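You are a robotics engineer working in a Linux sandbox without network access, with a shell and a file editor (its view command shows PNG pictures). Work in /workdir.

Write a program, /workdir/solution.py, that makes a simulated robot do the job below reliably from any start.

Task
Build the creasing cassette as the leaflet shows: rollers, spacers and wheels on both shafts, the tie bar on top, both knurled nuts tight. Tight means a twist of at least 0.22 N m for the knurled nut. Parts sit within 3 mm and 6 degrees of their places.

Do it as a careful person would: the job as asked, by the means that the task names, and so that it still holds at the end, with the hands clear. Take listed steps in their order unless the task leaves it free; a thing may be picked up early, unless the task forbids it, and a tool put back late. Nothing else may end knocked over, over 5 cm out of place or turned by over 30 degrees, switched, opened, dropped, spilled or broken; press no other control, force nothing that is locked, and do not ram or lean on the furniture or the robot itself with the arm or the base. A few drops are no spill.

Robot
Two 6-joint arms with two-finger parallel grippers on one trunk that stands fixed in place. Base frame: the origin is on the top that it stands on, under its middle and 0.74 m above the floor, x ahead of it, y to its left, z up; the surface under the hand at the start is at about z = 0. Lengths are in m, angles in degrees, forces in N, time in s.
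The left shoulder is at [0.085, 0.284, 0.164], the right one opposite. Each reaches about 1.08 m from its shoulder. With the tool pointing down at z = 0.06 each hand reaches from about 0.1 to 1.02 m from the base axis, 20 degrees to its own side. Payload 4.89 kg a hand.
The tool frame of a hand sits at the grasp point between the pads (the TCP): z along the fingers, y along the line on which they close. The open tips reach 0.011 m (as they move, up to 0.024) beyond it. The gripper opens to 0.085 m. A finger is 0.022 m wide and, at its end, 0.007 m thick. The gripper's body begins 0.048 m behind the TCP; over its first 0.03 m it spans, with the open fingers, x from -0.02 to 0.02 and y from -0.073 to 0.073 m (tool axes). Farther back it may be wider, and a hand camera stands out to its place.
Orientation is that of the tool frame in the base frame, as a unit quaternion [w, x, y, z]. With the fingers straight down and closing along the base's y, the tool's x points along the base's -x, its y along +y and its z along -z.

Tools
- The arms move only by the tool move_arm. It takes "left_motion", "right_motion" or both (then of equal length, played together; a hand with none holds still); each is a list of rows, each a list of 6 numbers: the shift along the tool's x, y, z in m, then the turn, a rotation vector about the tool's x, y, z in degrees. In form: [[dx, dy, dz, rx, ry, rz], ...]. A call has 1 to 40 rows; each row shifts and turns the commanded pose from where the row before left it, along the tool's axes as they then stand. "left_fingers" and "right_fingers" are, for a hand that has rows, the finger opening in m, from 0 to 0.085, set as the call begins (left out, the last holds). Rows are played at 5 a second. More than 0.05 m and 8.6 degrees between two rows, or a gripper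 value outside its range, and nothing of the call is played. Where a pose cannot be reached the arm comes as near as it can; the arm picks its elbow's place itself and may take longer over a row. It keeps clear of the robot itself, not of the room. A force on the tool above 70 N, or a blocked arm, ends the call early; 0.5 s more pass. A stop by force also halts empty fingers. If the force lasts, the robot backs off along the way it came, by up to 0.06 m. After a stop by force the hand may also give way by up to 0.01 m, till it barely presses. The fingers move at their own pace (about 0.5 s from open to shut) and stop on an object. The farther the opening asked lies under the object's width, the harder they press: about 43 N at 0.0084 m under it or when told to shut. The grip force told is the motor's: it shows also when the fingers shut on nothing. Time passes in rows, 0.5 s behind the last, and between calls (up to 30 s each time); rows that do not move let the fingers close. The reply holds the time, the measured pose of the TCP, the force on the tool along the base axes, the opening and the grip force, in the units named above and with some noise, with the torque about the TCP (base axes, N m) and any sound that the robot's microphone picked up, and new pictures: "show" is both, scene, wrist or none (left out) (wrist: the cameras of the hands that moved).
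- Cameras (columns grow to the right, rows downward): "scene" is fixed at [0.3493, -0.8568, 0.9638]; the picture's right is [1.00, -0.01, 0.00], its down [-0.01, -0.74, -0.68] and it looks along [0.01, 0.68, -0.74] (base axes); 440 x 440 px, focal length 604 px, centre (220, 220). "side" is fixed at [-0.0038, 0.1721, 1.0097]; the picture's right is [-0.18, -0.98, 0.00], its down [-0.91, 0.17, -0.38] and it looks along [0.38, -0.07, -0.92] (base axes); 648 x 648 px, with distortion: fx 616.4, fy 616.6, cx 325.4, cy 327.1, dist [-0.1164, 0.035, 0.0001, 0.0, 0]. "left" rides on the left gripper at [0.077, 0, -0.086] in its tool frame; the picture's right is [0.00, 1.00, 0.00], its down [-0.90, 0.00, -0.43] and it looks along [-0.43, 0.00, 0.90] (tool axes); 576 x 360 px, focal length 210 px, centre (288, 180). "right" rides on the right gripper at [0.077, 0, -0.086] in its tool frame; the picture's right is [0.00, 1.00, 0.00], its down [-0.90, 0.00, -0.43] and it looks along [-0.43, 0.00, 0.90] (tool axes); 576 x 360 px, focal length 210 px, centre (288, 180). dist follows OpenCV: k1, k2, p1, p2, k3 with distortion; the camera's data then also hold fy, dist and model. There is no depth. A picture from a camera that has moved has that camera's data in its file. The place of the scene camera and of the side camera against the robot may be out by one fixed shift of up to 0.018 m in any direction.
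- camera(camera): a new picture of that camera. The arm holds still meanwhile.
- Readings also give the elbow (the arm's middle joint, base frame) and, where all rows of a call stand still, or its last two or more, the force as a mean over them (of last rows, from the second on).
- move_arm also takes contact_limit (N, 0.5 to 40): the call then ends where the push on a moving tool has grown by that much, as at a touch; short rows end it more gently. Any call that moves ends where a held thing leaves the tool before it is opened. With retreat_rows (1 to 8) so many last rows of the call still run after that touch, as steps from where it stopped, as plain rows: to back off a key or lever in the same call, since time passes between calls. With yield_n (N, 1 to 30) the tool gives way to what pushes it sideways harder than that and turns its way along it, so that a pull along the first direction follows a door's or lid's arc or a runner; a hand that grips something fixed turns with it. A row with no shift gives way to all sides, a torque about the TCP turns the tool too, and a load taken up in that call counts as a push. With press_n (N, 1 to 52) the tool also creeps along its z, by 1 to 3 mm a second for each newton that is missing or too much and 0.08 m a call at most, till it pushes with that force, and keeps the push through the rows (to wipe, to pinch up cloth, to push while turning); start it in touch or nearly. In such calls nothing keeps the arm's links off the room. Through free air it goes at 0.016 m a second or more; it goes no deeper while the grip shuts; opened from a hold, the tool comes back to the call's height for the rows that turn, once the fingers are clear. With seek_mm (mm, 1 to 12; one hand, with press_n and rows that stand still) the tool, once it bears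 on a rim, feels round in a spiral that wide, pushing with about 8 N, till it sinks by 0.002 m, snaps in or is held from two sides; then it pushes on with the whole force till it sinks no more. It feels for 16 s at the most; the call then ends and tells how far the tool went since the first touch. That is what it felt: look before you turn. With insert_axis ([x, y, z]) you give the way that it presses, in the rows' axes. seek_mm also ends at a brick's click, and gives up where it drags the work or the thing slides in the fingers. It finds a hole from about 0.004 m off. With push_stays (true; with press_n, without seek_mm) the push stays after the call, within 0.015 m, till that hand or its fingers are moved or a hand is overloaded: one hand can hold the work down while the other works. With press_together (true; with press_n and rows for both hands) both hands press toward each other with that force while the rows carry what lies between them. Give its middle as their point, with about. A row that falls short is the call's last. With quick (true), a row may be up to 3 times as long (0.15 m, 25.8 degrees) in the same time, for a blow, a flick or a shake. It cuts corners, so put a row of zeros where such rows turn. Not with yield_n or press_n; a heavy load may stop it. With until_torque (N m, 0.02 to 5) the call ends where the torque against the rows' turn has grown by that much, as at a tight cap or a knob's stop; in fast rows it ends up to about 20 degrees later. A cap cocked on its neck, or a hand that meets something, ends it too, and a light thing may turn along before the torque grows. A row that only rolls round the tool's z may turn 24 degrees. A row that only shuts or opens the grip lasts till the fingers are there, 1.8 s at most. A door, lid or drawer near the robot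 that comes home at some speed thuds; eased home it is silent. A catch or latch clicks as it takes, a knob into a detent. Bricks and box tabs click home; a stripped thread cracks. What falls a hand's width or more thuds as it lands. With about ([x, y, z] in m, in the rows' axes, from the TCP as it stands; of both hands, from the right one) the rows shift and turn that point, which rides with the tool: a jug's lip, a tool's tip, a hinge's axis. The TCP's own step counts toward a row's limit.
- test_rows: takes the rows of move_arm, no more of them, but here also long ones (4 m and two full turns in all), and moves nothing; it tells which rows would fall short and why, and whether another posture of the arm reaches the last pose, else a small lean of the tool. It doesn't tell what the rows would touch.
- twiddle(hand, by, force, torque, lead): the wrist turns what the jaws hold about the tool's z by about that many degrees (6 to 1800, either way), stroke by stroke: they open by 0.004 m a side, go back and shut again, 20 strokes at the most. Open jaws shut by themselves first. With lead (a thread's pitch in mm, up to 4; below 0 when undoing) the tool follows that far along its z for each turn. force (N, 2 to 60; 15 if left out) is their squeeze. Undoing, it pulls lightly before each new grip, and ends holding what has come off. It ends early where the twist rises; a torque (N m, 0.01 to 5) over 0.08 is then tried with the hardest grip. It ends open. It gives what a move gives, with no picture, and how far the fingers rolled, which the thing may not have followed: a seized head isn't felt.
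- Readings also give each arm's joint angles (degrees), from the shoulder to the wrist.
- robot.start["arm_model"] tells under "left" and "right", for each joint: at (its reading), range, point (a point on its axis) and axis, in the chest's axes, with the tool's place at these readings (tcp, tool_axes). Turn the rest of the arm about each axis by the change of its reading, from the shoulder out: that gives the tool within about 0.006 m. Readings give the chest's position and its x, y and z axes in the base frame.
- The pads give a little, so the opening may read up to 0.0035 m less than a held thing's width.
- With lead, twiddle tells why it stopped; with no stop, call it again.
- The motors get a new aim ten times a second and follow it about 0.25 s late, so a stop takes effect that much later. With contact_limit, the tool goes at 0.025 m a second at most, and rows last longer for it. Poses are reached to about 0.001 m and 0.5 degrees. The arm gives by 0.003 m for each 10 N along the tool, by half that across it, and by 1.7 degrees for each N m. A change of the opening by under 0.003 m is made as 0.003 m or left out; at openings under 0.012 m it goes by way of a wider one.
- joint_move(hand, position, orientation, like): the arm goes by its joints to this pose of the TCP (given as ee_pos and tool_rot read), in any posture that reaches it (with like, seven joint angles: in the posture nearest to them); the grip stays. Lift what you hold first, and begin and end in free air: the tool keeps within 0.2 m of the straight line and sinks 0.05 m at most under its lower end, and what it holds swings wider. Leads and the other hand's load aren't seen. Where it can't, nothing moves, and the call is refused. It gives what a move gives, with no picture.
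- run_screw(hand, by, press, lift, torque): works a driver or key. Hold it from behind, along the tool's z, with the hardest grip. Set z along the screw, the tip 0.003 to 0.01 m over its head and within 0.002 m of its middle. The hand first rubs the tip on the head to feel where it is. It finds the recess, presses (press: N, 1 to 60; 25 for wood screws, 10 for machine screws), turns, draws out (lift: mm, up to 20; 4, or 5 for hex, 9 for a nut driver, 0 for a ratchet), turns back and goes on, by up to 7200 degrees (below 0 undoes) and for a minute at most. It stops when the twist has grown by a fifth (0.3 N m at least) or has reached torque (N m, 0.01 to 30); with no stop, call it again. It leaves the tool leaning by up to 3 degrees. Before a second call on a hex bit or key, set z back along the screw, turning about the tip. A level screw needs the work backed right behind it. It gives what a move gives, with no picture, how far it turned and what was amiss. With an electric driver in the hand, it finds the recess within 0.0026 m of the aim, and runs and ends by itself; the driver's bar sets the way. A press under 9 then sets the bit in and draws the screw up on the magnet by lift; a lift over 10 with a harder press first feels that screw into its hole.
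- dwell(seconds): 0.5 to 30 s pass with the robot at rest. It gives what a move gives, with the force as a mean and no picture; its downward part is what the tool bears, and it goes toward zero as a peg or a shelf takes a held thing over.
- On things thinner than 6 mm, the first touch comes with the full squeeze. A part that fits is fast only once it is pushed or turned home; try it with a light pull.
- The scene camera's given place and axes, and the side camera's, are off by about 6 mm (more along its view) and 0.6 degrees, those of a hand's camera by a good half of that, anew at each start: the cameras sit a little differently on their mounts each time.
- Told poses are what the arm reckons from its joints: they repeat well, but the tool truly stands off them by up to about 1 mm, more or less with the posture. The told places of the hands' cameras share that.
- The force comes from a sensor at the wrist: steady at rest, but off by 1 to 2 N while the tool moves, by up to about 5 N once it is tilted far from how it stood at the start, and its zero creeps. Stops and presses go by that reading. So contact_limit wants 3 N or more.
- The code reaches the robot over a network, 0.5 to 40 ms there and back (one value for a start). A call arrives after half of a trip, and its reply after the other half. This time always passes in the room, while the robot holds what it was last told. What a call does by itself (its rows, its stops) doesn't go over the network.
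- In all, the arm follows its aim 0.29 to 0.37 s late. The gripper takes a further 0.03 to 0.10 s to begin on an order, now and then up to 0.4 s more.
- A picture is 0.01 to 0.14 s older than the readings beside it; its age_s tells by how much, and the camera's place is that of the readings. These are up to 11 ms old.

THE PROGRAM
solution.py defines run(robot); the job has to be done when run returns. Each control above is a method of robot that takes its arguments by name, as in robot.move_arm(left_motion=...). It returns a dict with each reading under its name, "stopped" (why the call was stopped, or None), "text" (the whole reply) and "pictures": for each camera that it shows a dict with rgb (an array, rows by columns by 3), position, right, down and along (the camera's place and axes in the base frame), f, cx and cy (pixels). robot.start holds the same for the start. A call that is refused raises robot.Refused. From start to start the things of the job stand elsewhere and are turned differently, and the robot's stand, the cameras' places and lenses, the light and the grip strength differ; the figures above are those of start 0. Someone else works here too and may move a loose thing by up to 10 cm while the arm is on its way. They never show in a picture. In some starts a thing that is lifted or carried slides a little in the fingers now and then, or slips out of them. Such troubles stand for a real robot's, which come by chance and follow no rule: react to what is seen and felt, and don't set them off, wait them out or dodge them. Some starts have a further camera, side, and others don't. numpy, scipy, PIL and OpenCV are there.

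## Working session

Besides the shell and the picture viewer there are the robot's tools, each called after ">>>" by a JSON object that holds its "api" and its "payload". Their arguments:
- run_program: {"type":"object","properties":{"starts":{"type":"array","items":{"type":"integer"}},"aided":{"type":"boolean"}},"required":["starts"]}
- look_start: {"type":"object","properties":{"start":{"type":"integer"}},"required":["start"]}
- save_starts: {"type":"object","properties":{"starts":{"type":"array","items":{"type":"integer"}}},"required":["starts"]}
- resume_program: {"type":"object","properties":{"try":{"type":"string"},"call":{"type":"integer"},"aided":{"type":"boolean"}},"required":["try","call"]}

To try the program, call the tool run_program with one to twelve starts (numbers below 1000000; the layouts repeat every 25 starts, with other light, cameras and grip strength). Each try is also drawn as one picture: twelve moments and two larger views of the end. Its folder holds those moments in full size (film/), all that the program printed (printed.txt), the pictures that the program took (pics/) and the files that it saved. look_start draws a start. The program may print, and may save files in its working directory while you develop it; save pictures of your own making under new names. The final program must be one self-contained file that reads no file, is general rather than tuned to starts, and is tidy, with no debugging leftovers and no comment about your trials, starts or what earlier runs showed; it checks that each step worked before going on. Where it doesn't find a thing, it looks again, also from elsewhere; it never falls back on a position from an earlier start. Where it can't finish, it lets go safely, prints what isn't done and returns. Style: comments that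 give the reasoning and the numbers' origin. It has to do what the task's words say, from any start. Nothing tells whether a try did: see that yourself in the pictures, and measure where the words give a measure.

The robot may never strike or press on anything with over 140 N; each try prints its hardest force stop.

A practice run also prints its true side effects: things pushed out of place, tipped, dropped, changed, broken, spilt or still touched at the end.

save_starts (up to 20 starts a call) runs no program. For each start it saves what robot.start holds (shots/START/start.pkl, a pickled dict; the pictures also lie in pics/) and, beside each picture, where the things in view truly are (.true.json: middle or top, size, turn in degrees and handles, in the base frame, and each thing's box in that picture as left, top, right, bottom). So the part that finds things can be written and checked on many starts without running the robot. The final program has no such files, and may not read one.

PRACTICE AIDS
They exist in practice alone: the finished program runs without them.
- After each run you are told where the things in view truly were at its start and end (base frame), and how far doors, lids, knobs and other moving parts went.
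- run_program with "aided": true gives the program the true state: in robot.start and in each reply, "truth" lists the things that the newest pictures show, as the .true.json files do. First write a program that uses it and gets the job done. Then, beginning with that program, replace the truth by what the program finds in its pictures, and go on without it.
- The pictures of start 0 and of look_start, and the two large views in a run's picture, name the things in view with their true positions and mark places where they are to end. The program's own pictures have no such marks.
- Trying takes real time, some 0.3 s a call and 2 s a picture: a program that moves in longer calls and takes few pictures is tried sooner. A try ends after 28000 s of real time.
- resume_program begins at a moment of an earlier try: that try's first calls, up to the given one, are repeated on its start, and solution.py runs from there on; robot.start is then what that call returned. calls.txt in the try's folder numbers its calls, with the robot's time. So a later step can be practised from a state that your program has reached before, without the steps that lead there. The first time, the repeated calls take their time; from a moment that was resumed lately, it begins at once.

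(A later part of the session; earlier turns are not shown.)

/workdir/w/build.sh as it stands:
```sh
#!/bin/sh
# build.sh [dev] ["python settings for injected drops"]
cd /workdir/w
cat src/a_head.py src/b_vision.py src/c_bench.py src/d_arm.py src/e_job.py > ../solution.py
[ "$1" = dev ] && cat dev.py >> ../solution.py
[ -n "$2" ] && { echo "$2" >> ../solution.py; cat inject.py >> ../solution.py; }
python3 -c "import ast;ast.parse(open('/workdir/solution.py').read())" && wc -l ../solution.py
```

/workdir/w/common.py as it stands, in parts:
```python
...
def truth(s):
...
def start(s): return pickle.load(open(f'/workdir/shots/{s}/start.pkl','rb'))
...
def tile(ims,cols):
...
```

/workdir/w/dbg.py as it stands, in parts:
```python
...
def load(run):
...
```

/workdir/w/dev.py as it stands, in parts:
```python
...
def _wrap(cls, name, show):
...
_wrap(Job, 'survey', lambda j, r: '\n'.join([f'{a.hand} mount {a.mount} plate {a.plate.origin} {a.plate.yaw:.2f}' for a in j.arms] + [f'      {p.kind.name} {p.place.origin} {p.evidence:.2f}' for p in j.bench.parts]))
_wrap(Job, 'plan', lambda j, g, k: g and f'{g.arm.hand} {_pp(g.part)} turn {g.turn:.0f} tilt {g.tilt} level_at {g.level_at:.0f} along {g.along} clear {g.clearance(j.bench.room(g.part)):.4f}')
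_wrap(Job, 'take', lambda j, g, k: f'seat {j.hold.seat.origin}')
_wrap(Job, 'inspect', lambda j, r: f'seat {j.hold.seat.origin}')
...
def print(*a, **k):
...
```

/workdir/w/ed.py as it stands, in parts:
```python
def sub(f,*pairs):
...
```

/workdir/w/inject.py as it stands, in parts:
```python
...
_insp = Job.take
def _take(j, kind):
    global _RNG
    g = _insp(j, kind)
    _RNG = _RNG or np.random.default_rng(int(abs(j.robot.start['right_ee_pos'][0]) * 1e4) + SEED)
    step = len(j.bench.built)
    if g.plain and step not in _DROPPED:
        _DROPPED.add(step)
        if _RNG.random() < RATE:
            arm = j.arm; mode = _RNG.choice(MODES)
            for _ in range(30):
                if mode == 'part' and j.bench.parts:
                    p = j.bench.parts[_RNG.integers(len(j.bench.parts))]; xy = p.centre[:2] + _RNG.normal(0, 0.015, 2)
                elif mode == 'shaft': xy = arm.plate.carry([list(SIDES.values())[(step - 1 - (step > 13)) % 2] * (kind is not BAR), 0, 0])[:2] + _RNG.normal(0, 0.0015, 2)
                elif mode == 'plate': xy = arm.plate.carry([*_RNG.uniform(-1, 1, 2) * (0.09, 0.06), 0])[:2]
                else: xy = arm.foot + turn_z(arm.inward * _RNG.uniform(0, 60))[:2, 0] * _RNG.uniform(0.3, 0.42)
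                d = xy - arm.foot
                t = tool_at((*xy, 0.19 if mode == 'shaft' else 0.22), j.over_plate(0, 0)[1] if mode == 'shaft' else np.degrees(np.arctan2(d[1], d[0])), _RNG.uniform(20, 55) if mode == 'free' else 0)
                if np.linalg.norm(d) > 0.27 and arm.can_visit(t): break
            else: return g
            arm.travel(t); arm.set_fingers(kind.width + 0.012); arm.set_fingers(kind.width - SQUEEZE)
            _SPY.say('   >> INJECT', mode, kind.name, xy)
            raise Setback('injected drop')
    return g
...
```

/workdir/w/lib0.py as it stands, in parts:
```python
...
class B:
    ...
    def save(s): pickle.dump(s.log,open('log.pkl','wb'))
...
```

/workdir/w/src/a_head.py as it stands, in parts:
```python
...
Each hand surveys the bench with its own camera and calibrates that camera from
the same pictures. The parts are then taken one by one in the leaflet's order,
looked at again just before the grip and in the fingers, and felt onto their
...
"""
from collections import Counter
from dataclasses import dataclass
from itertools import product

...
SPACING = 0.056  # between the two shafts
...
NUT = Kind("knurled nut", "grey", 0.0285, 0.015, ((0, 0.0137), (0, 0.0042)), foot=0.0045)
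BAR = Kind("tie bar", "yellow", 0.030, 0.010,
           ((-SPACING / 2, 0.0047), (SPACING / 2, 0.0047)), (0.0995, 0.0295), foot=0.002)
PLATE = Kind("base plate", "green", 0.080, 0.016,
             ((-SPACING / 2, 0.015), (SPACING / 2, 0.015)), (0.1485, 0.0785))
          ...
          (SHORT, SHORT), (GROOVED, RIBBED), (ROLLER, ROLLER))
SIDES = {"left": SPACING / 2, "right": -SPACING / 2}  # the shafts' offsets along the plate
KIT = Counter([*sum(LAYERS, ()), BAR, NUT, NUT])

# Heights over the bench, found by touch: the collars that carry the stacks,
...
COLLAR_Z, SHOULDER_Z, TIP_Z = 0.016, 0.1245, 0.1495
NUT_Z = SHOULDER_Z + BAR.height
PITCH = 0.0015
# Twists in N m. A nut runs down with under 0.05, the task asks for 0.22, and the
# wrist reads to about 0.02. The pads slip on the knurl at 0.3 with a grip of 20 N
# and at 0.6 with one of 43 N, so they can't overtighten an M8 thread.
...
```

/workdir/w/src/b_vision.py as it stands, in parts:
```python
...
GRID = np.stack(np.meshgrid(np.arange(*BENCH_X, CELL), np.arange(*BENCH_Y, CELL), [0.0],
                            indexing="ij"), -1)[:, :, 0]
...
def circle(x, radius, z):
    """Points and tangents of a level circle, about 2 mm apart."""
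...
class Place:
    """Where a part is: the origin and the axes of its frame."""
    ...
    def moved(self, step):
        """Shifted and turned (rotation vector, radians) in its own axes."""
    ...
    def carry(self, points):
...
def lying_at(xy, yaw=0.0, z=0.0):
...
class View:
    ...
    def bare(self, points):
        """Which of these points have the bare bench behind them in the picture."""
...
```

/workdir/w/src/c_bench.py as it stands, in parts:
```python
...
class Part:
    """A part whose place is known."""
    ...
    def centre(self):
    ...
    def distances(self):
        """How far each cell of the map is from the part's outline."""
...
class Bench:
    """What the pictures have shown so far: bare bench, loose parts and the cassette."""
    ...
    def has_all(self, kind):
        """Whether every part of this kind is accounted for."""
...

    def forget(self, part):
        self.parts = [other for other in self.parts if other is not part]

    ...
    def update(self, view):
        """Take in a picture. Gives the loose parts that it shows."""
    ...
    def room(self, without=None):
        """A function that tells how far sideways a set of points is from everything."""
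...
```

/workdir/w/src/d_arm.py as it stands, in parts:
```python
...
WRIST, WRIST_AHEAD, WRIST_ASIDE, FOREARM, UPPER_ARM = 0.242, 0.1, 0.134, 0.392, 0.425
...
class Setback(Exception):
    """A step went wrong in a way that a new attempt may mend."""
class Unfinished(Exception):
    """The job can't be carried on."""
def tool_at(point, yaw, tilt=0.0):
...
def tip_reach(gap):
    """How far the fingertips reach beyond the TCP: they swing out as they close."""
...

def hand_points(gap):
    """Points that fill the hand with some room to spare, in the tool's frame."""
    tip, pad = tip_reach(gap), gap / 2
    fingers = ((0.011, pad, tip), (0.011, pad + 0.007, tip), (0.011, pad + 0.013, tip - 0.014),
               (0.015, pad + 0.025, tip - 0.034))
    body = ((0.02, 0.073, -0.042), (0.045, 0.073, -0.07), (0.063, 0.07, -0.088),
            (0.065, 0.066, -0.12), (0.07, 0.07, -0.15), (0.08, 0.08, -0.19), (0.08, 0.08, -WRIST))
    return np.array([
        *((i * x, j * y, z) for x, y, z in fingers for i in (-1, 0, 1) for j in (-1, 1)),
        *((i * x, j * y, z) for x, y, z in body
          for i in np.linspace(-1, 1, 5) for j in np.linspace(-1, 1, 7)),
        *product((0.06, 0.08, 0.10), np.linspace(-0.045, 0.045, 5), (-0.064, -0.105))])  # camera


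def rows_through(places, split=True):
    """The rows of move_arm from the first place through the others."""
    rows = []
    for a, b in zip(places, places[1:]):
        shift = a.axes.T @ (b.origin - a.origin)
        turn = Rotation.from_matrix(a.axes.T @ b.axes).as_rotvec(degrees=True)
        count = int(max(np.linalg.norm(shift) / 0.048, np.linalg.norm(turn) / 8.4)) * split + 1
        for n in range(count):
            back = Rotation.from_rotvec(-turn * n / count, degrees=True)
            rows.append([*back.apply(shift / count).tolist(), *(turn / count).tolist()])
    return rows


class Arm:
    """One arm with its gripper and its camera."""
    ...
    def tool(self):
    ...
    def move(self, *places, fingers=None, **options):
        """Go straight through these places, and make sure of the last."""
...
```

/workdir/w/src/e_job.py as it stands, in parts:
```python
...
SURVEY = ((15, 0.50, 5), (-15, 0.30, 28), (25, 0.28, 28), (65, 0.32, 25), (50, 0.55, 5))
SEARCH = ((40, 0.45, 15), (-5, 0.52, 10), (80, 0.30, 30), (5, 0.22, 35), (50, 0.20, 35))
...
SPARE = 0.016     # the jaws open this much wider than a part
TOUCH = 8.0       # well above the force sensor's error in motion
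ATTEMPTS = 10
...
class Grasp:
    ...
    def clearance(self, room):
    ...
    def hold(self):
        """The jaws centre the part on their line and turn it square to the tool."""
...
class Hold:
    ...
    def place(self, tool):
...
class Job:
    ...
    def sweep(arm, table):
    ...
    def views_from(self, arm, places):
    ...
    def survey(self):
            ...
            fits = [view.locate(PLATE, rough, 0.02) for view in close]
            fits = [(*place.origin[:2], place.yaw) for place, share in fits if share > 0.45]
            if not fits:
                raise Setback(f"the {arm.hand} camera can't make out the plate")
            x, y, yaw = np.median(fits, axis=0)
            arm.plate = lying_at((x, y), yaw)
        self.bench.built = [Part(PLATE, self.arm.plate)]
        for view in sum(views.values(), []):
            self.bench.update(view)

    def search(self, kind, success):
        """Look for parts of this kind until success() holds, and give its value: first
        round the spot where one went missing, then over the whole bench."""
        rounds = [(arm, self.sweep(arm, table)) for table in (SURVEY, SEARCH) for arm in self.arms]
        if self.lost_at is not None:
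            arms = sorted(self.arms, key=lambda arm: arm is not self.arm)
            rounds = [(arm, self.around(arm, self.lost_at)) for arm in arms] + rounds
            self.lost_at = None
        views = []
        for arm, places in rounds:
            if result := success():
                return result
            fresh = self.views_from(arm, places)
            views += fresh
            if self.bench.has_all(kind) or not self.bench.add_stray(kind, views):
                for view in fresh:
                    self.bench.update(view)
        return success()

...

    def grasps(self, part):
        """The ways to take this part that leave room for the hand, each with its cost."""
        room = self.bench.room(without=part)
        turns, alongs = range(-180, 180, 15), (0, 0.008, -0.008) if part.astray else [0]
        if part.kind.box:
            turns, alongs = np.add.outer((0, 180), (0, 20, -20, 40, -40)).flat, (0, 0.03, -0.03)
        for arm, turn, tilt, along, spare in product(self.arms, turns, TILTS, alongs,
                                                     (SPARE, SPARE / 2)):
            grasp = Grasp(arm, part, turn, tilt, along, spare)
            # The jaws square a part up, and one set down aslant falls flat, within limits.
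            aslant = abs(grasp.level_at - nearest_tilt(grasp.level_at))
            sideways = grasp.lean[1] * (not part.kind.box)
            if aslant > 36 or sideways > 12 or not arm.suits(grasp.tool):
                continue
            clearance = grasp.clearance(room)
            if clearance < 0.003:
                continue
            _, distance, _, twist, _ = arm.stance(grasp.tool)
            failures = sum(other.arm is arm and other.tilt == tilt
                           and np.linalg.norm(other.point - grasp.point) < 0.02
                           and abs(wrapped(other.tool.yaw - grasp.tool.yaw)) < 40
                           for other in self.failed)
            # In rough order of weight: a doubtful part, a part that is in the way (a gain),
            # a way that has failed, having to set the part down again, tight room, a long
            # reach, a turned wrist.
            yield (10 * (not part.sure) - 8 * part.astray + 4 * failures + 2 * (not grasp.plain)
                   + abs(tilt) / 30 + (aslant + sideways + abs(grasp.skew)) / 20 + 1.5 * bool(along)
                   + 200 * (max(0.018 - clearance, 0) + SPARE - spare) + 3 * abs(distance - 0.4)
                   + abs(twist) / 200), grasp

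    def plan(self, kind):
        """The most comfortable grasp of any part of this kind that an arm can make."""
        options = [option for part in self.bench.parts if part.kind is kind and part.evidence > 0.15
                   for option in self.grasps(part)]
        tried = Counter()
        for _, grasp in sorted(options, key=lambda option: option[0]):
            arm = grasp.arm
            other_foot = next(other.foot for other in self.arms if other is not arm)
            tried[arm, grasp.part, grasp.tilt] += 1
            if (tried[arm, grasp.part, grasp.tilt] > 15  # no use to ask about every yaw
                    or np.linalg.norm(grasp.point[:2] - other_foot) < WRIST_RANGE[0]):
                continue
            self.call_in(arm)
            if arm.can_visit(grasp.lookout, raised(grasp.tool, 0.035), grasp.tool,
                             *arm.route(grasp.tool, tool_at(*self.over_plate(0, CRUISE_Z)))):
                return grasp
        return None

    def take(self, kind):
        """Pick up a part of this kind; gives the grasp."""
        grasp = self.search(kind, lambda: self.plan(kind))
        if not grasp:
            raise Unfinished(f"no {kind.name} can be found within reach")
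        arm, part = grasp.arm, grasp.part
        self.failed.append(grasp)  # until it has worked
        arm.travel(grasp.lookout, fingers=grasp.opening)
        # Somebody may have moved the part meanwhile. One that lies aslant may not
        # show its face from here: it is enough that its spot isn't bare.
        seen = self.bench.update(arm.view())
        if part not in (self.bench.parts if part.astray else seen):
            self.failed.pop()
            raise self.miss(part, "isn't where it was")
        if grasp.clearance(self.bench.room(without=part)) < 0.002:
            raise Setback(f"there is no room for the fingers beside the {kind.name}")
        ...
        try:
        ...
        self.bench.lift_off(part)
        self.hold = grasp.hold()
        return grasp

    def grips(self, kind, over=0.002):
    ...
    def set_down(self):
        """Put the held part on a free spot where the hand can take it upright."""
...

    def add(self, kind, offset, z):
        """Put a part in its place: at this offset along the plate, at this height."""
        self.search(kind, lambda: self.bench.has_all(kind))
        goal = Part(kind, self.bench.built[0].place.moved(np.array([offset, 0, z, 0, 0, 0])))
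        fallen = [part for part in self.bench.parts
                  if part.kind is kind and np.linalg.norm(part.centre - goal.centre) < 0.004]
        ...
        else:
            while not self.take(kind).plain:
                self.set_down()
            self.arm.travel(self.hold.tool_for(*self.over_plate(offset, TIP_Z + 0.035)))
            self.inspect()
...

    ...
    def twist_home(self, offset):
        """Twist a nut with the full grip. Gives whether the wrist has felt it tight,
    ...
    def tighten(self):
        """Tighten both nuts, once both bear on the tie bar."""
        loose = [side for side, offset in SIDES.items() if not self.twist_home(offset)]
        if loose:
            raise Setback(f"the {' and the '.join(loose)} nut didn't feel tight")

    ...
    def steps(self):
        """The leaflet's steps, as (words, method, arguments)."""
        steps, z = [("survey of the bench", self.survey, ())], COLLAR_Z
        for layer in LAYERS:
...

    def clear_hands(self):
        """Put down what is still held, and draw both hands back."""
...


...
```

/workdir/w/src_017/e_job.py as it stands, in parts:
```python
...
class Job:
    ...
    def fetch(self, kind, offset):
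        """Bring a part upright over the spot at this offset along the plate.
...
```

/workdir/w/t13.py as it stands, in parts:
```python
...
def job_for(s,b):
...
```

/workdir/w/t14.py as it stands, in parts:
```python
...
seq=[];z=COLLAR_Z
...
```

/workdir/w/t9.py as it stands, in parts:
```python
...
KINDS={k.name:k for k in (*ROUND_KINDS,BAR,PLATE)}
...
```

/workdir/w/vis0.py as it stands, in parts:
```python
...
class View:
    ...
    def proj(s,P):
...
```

```bash
cd /workdir/w; cat > t10.py <<'E'
from dbg import *
ims=[]
for s in (0,2):
    S=start(s); c=S['pictures']['scene']
    w,*xyz=S['right_tool_rot']; T=Place(np.array(S['right_ee_pos']),Rotation.from_quat([*xyz,w]).as_matrix())
    u=proj(c,T.carry([0,0,-0.11])); x0,y0=int(u[0])-75,max(int(u[1])-75,0); K=4
    im=cv2.resize(c['rgb'][y0:y0+150,x0:x0+150],None,fx=K,fy=K,interpolation=cv2.INTER_CUBIC).copy()
    for z in (0,-0.048,-0.075,-0.09,-0.11,-0.15,-0.19):
        for x in (-0.06,-0.04,0,0.04,0.06):
            q=(proj(c,T.carry([x,0,z]))-(x0,y0))*K; cv2.circle(im,(int(q[0]),int(q[1])),2,(255,0,255),-1)
        cv2.putText(im,str(z),(5,int(q[1])),0,.4,(0,255,255))
    ims.append(im)
save('v',tile(ims,2))
E
python3 t10.py; ls ../runs/026_start45/film | head -20
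```

```text
00_0s.png
01_28s.png
02_79s.png
03_130s.png
04_164s.png
05_215s.png
06_315s.png
07_390s.png
08_493s.png
09_614s.png
10_992s.png
11_1149s.png
```

View /workdir/w/v.png

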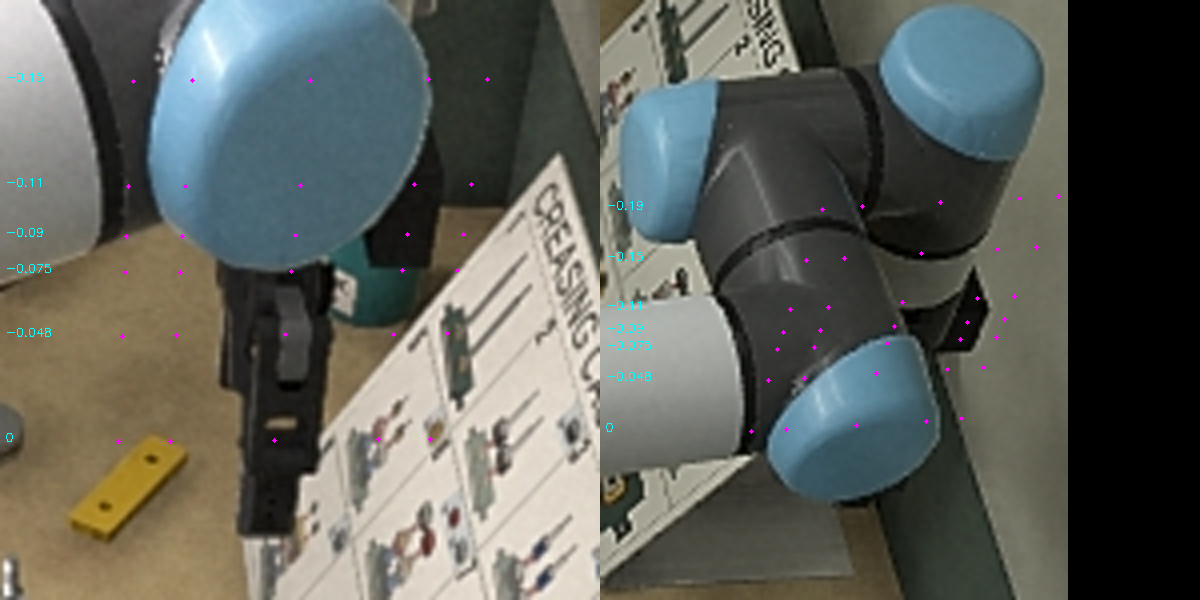

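```bash
cd /workdir; cat w/src/a_head.py w/src/b_vision.py w/src/c_bench.py w/src/d_arm.py > solution.py; cat >> solution.py <<'E'
import pickle
def run(robot):
    R, L = Arm(robot, "right"), Arm(robot, "left"); log = []
    L.move(tool_at((0.47, 0.16, 0.45), 0, 25), fingers=0.085)
    for x, y in (((1, 0, 0), (0, 0, -1)), ((0, 0, -1), (-1, 0, 0))):
        axes = np.column_stack([x, y, (0, 1, 0)]).astype(float)
        if np.linalg.det(axes) < 0: axes[:, 1] *= -1
        q = Rotation.from_matrix(axes).as_quat()
        try:
            if not log:
                R.move(tool_at((0.33, -0.12, 0.30), 0))
                R.reply = robot.joint_move(hand="right", position=[0.36, -0.05, 0.25], orientation=[q[3], *q[:3]])
            R.move(Place(np.array([0.36, 0.25, 0.25]), axes), fingers=0.045)
        except Exception as e: print(e)
        log.append((robot.camera(camera="left")["pictures"]["left"], R.tool.origin, R.tool.axes))
    pickle.dump(log, open("hand.pkl", "wb"))
E
```

```text
(no output)
```

>>> {"api": "run_program", "payload": {"starts": [0], "aided": true}}

```text
start 0: the program ran to its end; ended at 13 s after 8 calls; force stops 0; side effects: none; picture: runs/028_start0/film.png
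truly, at the start (base frame, m): rubber pull roller middle [0.427, -0.125, 0.009], turned -93.0 degrees; long spacer middle [0.237, 0.238, 0.013], turned -78.0 degrees; ribbed creasing wheel middle [0.545, -0.166, 0.008], turned -48.0 degrees; short spacer middle [0.466, 0.05, 0.007], turned 143.0 degrees; grooved creasing wheel middle [0.363, 0.409, 0.008], turned -9.0 degrees; rubber pull roller middle [0.278, 0.152, 0.009], turned -30.0 degrees; rubber pull roller middle [0.263, -0.073, 0.009], turned -46.0 degrees; long spacer middle [0.367, -0.224, 0.013], turned -97.0 degrees; grooved creasing wheel middle [0.183, -0.186, 0.008], turned 104.0 degrees; short spacer middle [0.325, 0.23, 0.007], turned 179.0 degrees; ribbed creasing wheel middle [0.229, 0.065, 0.008], turned 178.0 degrees; rubber pull roller middle [0.275, 0.421, 0.009], turned -24.0 degrees; tie bar middle [0.454, 0.357, 0.005], turned -124.0 degrees; knurled nut middle [0.138, 0.075, 0.008], turned -158.0 degrees; knurled nut middle [0.299, -0.265, 0.008], turned -113.0 degrees; leaflet middle [0.618, 0.104, 0.133], turned -90.0 degrees
truly, at the end (base frame, m): rubber pull roller middle [0.427, -0.125, 0.009], turned -93.0 degrees; long spacer middle [0.237, 0.238, 0.013], turned -78.0 degrees; ribbed creasing wheel middle [0.545, -0.166, 0.008], turned -48.0 degrees; short spacer middle [0.466, 0.05, 0.007], turned 143.0 degrees; grooved creasing wheel middle [0.363, 0.409, 0.008], turned -9.0 degrees; rubber pull roller middle [0.278, 0.152, 0.009], turned -30.0 degrees; rubber pull roller middle [0.263, -0.073, 0.009], turned -46.0 degrees; long spacer middle [0.367, -0.224, 0.013], turned -97.0 degrees; grooved creasing wheel middle [0.183, -0.186, 0.008], turned 104.0 degrees; short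 spacer middle [0.325, 0.23, 0.007], turned 179.0 degrees; ribbed creasing wheel middle [0.229, 0.065, 0.008], turned 178.0 degrees; rubber pull roller middle [0.275, 0.421, 0.009], turned -24.0 degrees; tie bar middle [0.454, 0.357, 0.005], turned -124.0 degrees; knurled nut middle [0.138, 0.075, 0.008], turned -158.0 degrees; knurled nut middle [0.299, -0.265, 0.008], turned -113.0 degrees; leaflet middle [0.618, 0.104, 0.133], turned -90.0 degrees
```

```bash
cd /workdir/w; ./build.sh >/dev/null; cat > t10.py <<'E'
from dbg import *
ims=[]
for n,(c,o,a) in enumerate(pickle.load(open('/workdir/runs/028_start0/hand.pkl','rb'))):
    T=Place(o,a); u=proj(c,T.carry([0,0,-0.09])); x0,y0=int(u[0])-110,int(u[1])-90; K=3
    g=(np.clip(c['rgb']/255,0,1)**0.55*255).astype(np.uint8)
    im=cv2.resize(g[y0:y0+180,x0:x0+220],None,fx=K,fy=K,interpolation=cv2.INTER_CUBIC).copy()
    for z in np.arange(0.02,-0.23,-0.02):
        for x in np.arange(-0.08,0.101,0.02):
            q=(proj(c,T.carry([x,0,z] if n==0 else [0,x,z]))-(x0,y0))*K; cv2.circle(im,(int(q[0]),int(q[1])),2,(255,0,255) if abs(x)>1e-6 and abs(z)>1e-6 and abs(z+.1)>1e-6 else (0,255,0),-1)
    print(a); ims.append(im)
save('v',tile(ims,2))
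E
python3 t10.py
```

```text
[[ 1.     -0.0042 -0.0014]
 [ 0.0014 -0.      1.    ]
 [-0.0042 -1.      0.    ]]
[[ 0.0619 -0.9981  0.0066]
 [-0.0182  0.0054  0.9998]
 [-0.9979 -0.0621 -0.0178]]
```

View /workdir/w/v.png

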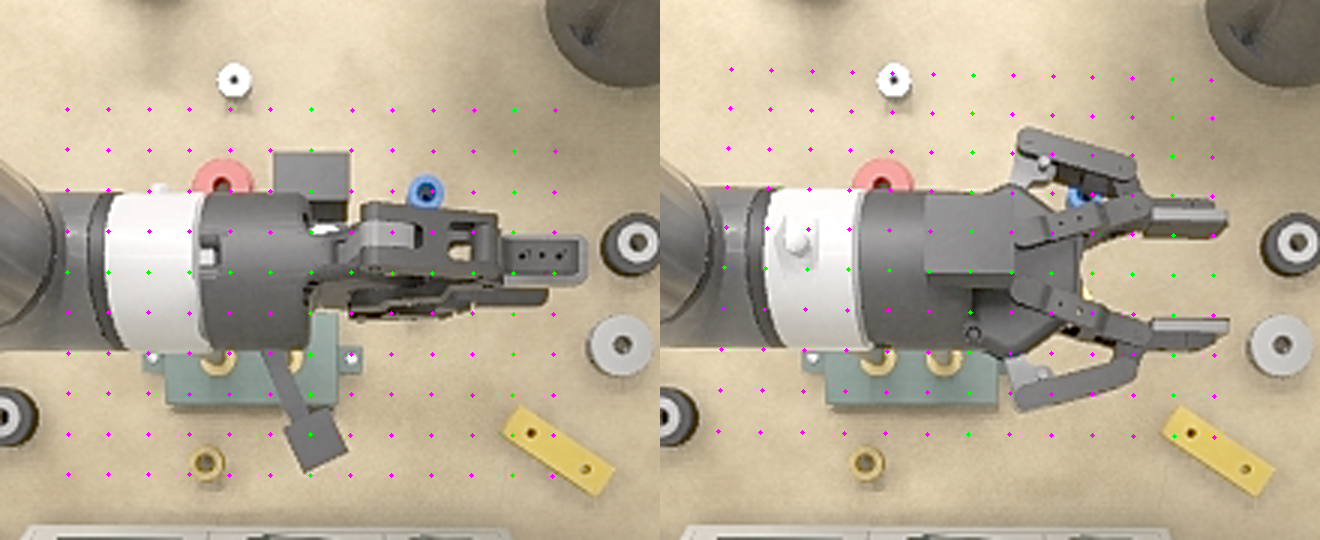

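```bash
cd /workdir/w; python3 - <<'E'
s=open('src/d_arm.py').read()
a=s.index('def hand_points'); b=s.index('def rows_through')
s=s[:a]+'''def hand_points(gap):
    """Points that fill the hand with some room to spare, in the tool's frame."""
    tip, pad = tip_reach(gap), gap / 2
    fingers = ((0.011, pad, tip), (0.011, pad + 0.007, tip), (0.011, pad + 0.013, tip - 0.014),
               (0.015, pad + 0.025, tip - 0.034))
    # Boxes round the rest, as (range of x, half width, range of z), measured in
    # pictures of one hand by the other.
    boxes = (((-0.022, 0.022), 0.073, (-0.042, -0.085)),  # the fingers' links
             ((-0.042, 0.042), 0.042, (-0.095, -0.15)),   # the motor
             ((-0.06, -0.02), 0.024, (-0.077, -0.12)),    # the block on its back
             ((0.055, 0.10), 0.035, (-0.068, -0.115)),    # the camera
             ((-0.08, 0.08), 0.08, (-0.19, -WRIST)))      # the wrist
    points = [(i * x, j * y, z) for x, y, z in fingers for i in (-1, 0, 1) for j in (-1, 1)]
    for xs, y, zs in boxes:
        points += product(np.linspace(*xs, 5), np.linspace(-y, y, 7), zs)
    return np.array(points)


'''+s[b:]
open('src/d_arm.py','w').write(s)
E
python3 t15.py | tr '|' '\n' | grep -E "NONE|:n[0-9] |:n1[0-9] " | tr '\n' '|'
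```

```text
0 short s[0.47 0.05]:n12 t0 c0.014 | long sp[0.46 0.1 ]:n14 t0 c0.009| rubber [0.47 0.05]:n16 t0 c0.008| short s[0.48 0.06]:n12 t0 c0.006 | ribbed [0.46 0.16]:n18 t0 c0.014 | knurled[0.49 0.01]:n18 t15 c0.016| knurled[0.48 0.08]:n10 t0 c0.014| knurled[0.47 0.07]:n4 t0 c0.004| ribbed [0.47 0.06]:n14 t0 c0.016 | rubber [0.47 0.05]:n12 t0 c0.008 | knurled[0.46 0.05]:NONE| knurled[0.46 0.12]:NONE|23 ribbed [0.47 0.07]:n12 t0 c0.012 | knurled[0.47 0.14]:n12 t0 c0.014|24 rubber [0.47 0.09]:n12 t0 c0.008 |
```

```bash
cd /workdir/w; ls ../runs/*/map.pkl | tr '\n' ' '; cat > t15.py <<'E'
# are all parts next to the finished stacks still graspable with the hand model? (real maps where there are any)
from t13 import *
import t13,sys
from t14 import seq
maps={int(f.split('start')[1].split('/')[0])%25:f for f in sorted(glob.glob('/workdir/runs/*/map.pkl'))}
for s in range(25):
    if s not in maps: print(s,'no map'); continue
    b=Bench(); b.bare=pickle.load(open(maps[s],'rb'))['bare']
    if b.bare.shape!=GRID.shape[:2]: print(s,'shape'); continue
    plate=lying_at((0.375,0.09),90); b.built=[Part(PLATE,plate)]
    u=[]
    for p in [Part(KINDS[x['name']],lying_at(x['centre'],x['yaw'])) for x in truth(s) if x['name'] in KINDS and x['name']!='base plate']:
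        if all(np.linalg.norm(p.centre-q.centre)>0.01 for q in u): u.append(p)
    b.parts=u; j=job_for(s,b); out=[]
    for p in u: b.bare|=p.distances()<0.005
    for p in list(b.parts):
        if np.linalg.norm(p.centre[:2]-(0.375,0.09))>0.15 or p.centre[0]<0.4: continue
        last=max(i for i,q in enumerate(seq) if q[0] is p.kind)
        b.built=[Part(PLATE,plate)]+[Part(k,plate.moved(np.array([o,0,z,0,0,0]))) for k,o,z in seq[:last]]
        keep=b.parts; b.parts=[q for q in keep if q is p or any(k is q.kind for k,_,_ in seq[last+1:])]
        o=sorted(j.grasps(p),key=lambda x:x[0]); room=b.room(p)
        if len(o)<40: out.append(f'{p.kind.name[:7]}{p.centre[:2].round(3)}:'+(f'n{len(o)} y{o[0][1].tool.yaw:.0f} t{o[0][1].tilt} c{o[0][1].clearance(room):.3f} max{max(g.clearance(room) for _,g in o):.3f}' if o else 'NONE'))
        b.parts=keep
    if out: print(s,' | '.join(out),flush=True)
E
python3 t15.py
```

```text
../runs/014_start0/map.pkl ../runs/015_start1/map.pkl ../runs/015_start10/map.pkl ../runs/015_start17/map.pkl ../runs/015_start8/map.pkl ../runs/017_start11/map.pkl ../runs/017_start14/map.pkl ../runs/017_start15/map.pkl ../runs/017_start19/map.pkl ../runs/017_start2/map.pkl ../runs/017_start21/map.pkl ../runs/017_start4/map.pkl ../runs/017_start5/map.pkl ../runs/017_start6/map.pkl ../runs/017_start8/map.pkl ../runs/017_start9/map.pkl ../runs/025_start11/map.pkl ../runs/025_start12/map.pkl ../runs/025_start13/map.pkl ../runs/025_start3/map.pkl ../runs/025_start4/map.pkl ../runs/025_start7/map.pkl ../runs/026_start25/map.pkl ../runs/026_start31/map.pkl ../runs/026_start32/map.pkl ../runs/026_start37/map.pkl ../runs/026_start38/map.pkl ../runs/026_start39/map.pkl ../runs/026_start41/map.pkl ../runs/026_start43/map.pkl ../runs/026_start45/map.pkl ../runs/026_start47/map.pkl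 ../runs/026_start48/map.pkl ../runs/026_start49/map.pkl 0 short s[0.466 0.05 ]:n12 y173 t0 c0.014 max0.014
1 short s[0.455 0.141]:n24 y-35 t0 c0.004 max0.008
2 short s[0.454 0.158]:n30 y-20 t0 c0.011 max0.013
3 long sp[0.457 0.096]:n12 y-164 t0 c0.006 max0.007
4 rubber [0.473 0.048]:n20 y171 t0 c0.010 max0.010
6 short s[0.484 0.058]:n26 y-174 t0 c0.017 max0.017
10 ribbed [0.463 0.156]:n30 y162 t0 c0.014 max0.014
12 short s[0.464 0.15 ]:n38 y-154 t0 c0.016 max0.018 | knurled[0.476 0.076]:n12 y178 t0 c0.014 max0.014
13 knurled[0.467 0.066]:n6 y138 t0 c0.006 max0.006
14 ribbed [0.467 0.055]:n22 y180 t0 c0.016 max0.016
15 knurled[0.451 0.032]:n12 y-106 t45 c0.004 max0.004
16 rubber [0.469 0.049]:n20 y42 t0 c0.006 max0.008
17 knurled[0.461 0.047]:NONE
19 knurled[0.458 0.116]:NONE
23 ribbed [0.471 0.069]:n12 y-176 t0 c0.012 max0.014 | knurled[0.474 0.138]:n18 y-168 t0 c0.014 max0.014
24 rubber [0.472 0.094]:n12 y-159 t0 c0.013 max0.013
```

```bash
cd /workdir/w; python3 - <<'E'
from ed import sub
sub('a_head.py','''from collections import Counter
''','''from collections import Counter
from copy import copy
''',
'''KIT = Counter([*sum(LAYERS, ()), BAR, NUT, NUT])
''','',
'''# Twists in N m.''','''# Every part in its turn, as (kind, side, height of its underside).
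ORDER = (*((kind, side, COLLAR_Z + sum(under.height for under, _ in LAYERS[:n]))
           for n, layer in enumerate(LAYERS) for kind, side in zip(layer, ("left", "right"))),
         (BAR, "middle", SHOULDER_Z), (NUT, "left", NUT_Z), (NUT, "right", NUT_Z))
KIT = Counter(kind for kind, _, _ in ORDER)

# Twists in N m.''',
'''SIDES = {"left": SPACING / 2, "right": -SPACING / 2}  # the shafts' offsets along the plate
''','''OFFSETS = {"left": SPACING / 2, "middle": 0.0, "right": -SPACING / 2}  # along the plate
''',
'''NUT_Z = SHOULDER_Z + BAR.height
PITCH = 0.0015
''','''NUT_Z = SHOULDER_Z + BAR.height
PITCH = 0.0015  # from how far a nut sinks with each turn

''')
sub('c_bench.py','''    def forget(self, part):''','''    def in_place(self, kind, side, z):
        """A part as it is to sit in the cassette."""
        return Part(kind, self.built[0].place.moved(np.array([OFFSETS[side], 0, z, 0, 0, 0])))

    def at_last(self, kind):
        """The bench with the cassette built up to the last part of this kind."""
        last = max(n for n, (other, _, _) in enumerate(ORDER) if other is kind)
        bench = copy(self)
        bench.built = [self.built[0], *(self.in_place(*entry) for entry in ORDER[:last])]
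        return bench

    def forget(self, part):''')
sub('e_job.py',
'''        rounds = [(arm, self.sweep(arm, table)) for table in (SURVEY, SEARCH) for arm in self.arms]
        if self.lost_at''','''        if result := success():
            return result
        rounds = [(arm, self.sweep(arm, table)) for table in (SURVEY, SEARCH) for arm in self.arms]
        if self.lost_at''',
'''            if result := success():
                return result
            fresh = self.views_from(arm, places)''','''            fresh = self.views_from(arm, places)''',
'''                    self.bench.update(view)
        return success()
''','''                    self.bench.update(view)
            if result := success():
                break
        return result
''',
'''    def grasps(self, part):
        """The ways to take this part that leave room for the hand, each with its cost."""
        room = self.bench.room(without=part)
''','''    def grasps(self, part, room):
        """The ways to take this part that leave room for the hand, each with its cost."""
''',
'''    def plan(self, kind):
        """The most comfortable grasp of any part of this kind that an arm can make."""
        options = [option for part in self.bench.parts if part.kind is kind and part.evidence > 0.15
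                   for option in self.grasps(part)]
''','''    def plan(self, parts):
        """The most comfortable grasp of any of these parts that an arm can make."""
        options = [option for part in parts
                   for option in self.grasps(part, self.bench.room(without=part))]
''',
'''    def take(self, kind):
        """Pick up a part of this kind; gives the grasp."""
        grasp = self.search(kind, lambda: self.plan(kind))
        if not grasp:
            raise Unfinished(f"no {kind.name} can be found within reach")
        arm, part = grasp.arm, grasp.part
''','''    def fetch(self, kind):
        """Get a part of this kind into the fingers, held so that it can go on the shafts."""
        for _ in range(4):
            grasp = self.search(kind, lambda: self.plan(
                [part for part in self.bench.parts if part.kind is kind and part.evidence > 0.15]))
            if not grasp:
                raise Unfinished(f"no {kind.name} can be found within reach")
            self.take(grasp)
            if grasp.plain:
                return
            self.set_down()
        raise Setback(f"the {kind.name} can't be taken upright")

    def take(self, grasp):
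        """Look at the part once more, and close the fingers on it."""
        arm, part, kind = grasp.arm, grasp.part, grasp.part.kind
''',
'''        self.hold = grasp.hold()
        return grasp
''','''        self.hold = grasp.hold()
''',
'''    def add(self, kind, offset, z):
        """Put a part in its place: at this offset along the plate, at this height."""
        self.search(kind, lambda: self.bench.has_all(kind))
        goal = Part(kind, self.bench.built[0].place.moved(np.array([offset, 0, z, 0, 0, 0])))
''','''    def make_way(self):
        """Find the whole kit, and move out the parts that the stacks would hem in: between
        the cassette and the leaflet there is hardly room for the hand."""
        for kind in KIT:
            self.search(kind, lambda: self.bench.has_all(kind))
        for part in [part for part in self.bench.parts if part.sure]:
            room = self.bench.at_last(part.kind).room(without=part)
            if (all(grasp.clearance(room) < ROOMY for _, grasp in self.grasps(part, room))
                    and (grasp := self.plan([part]))):
                self.take(grasp)
                self.set_down()

    def add(self, kind, side, z):
        """Put a part in its place: on this side of the plate, at this height."""
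        self.search(kind, lambda: self.bench.has_all(kind))
        goal, offset = self.bench.in_place(kind, side, z), OFFSETS[side]
''',
'''            while not self.take(kind).plain:
                self.set_down()
''','''            self.fetch(kind)
''',
'''        loose = [side for side, offset in SIDES.items() if not self.twist_home(offset)]
''','''        loose = [side for side in ("left", "right") if not self.twist_home(OFFSETS[side])]
''',
'''TOUCH = 8.0 ''','''ROOMY = 0.008     # a clearance that covers the errors of the map and of the arm
TOUCH = 8.0 ''')
s=open('src/e_job.py').read()
a=s.index('        steps, z = [("survey'); b=s.index('    def clear_hands')
s=s[:a]+'''        return [("survey of the bench", self.survey, ()), ("parts at hand", self.make_way, ()),
                *((f"{kind.name} ({side})", self.add, (kind, side, z)) for kind, side, z in ORDER),
                ("both nuts tight", self.tighten, ())]

'''+s[b:]
open('src/e_job.py','w').write(s)
s=open('dev.py').read()
s=s.replace("_wrap(Job, 'take', lambda j, g, k:","_wrap(Job, 'take', lambda j, r, g:").replace("along {g.along} clear","along {g.along} spare {g.spare} clear")
open('dev.py','w').write(s)
s=open('inject.py').read()
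s=s.replace("def _take(j, kind):","def _take(j, g):").replace("    g = _insp(j, kind)\n","    _insp(j, g); kind = g.part.kind\n").replace("list(SIDES.values())","(0.028, -0.028)")
open('inject.py','w').write(s)
E
cat > t15.py <<'E'
# which parts does make_way move, and is there a good grasp for them at the start?
from t13 import *
maps={int(f.split('start')[1].split('/')[0])%25:f for f in sorted(glob.glob('/workdir/runs/*/map.pkl'))}
for s in range(25):
    b=Bench(); b.bare=pickle.load(open(maps[s],'rb'))['bare']
    plate=lying_at((0.375,0.09),90); b.built=[Part(PLATE,plate)]
    u=[]
    for p in [Part(KINDS[x['name']],lying_at(x['centre'],x['yaw'])) for x in truth(s) if x['name'] in KINDS and x['name']!='base plate']:
        if all(np.linalg.norm(p.centre-q.centre)>0.01 for q in u): u.append(p)
    b.parts=u; j=job_for(s,b); out=[]; t=time.time()
    for p in u: b.bare|=p.distances()<0.005
    for p in u:
        room=b.at_last(p.kind).room(p)
        if all(g.clearance(room)<ROOMY for _,g in j.grasps(p,room)):
            room=b.room(p); o=sorted(j.grasps(p,room),key=lambda x:x[0])
            out.append(f'{p.kind.name[:7]}{p.centre[:2].round(3)}:'+(f'n{len(o)} y{o[0][1].tool.yaw:.0f} t{o[0][1].tilt} sp{o[0][1].spare} c{o[0][1].clearance(room):.3f}' if o else 'NONE'))
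    if out: print(s,len(u),' | '.join(out),f'{time.time()-t:.0f}s',flush=True)
E
python3 t15.py
```

```text
3 15 long sp[0.457 0.096]:n12 y-164 t0 sp0.016 c0.006 6s
13 15 knurled[0.467 0.066]:n22 y-177 t0 sp0.016 c0.015 6s
15 15 knurled[0.451 0.032]:n35 y29 t0 sp0.016 c0.006 6s
17 15 knurled[0.461 0.047]:n22 y168 t0 sp0.016 c0.010 6s
19 15 knurled[0.458 0.116]:n22 y-46 t0 sp0.016 c0.006 6s
```

```bash
cd /workdir/w; ./build.sh dev; cp -r src src_029; cat > sum.sh <<'E'
#!/bin/sh
# sum.sh RUN : setbacks and tightening strokes of each try
cd /workdir
for d in runs/$1_start*; do echo "== ${d##*start}: $(grep -E '^## (Trying|Stopped|The hands)' $d/trace.txt | sed -E 's/## Trying again: //; s/stopped in row [0-9]+ \([a-z]+ hand\): //; s/; the comm.*//' | cut -c1-70 | sort | uniq -c | tr -s ' ' | tr '\n' ';') | $(grep -E "twist_home \[5" $d/trace.txt | head -16 | sed -E 's/.* T ([-0-9.]+) gap ([0-9.]+) ([0-9.]+) (stopped in row [0-9])?.*/\1\4/; s/stopped in row /S/' | tr '\n' ' ') @$(grep -E "twist_home \[5" $d/trace.txt | head -1 | sed -E 's/.*gap [0-9.]+ ([0-9.]+).*/\1/') $(grep -c 'passed its limit' $d/trace.txt)"; done
E
chmod +x sum.sh
```

```text
1444 ../solution.py
```

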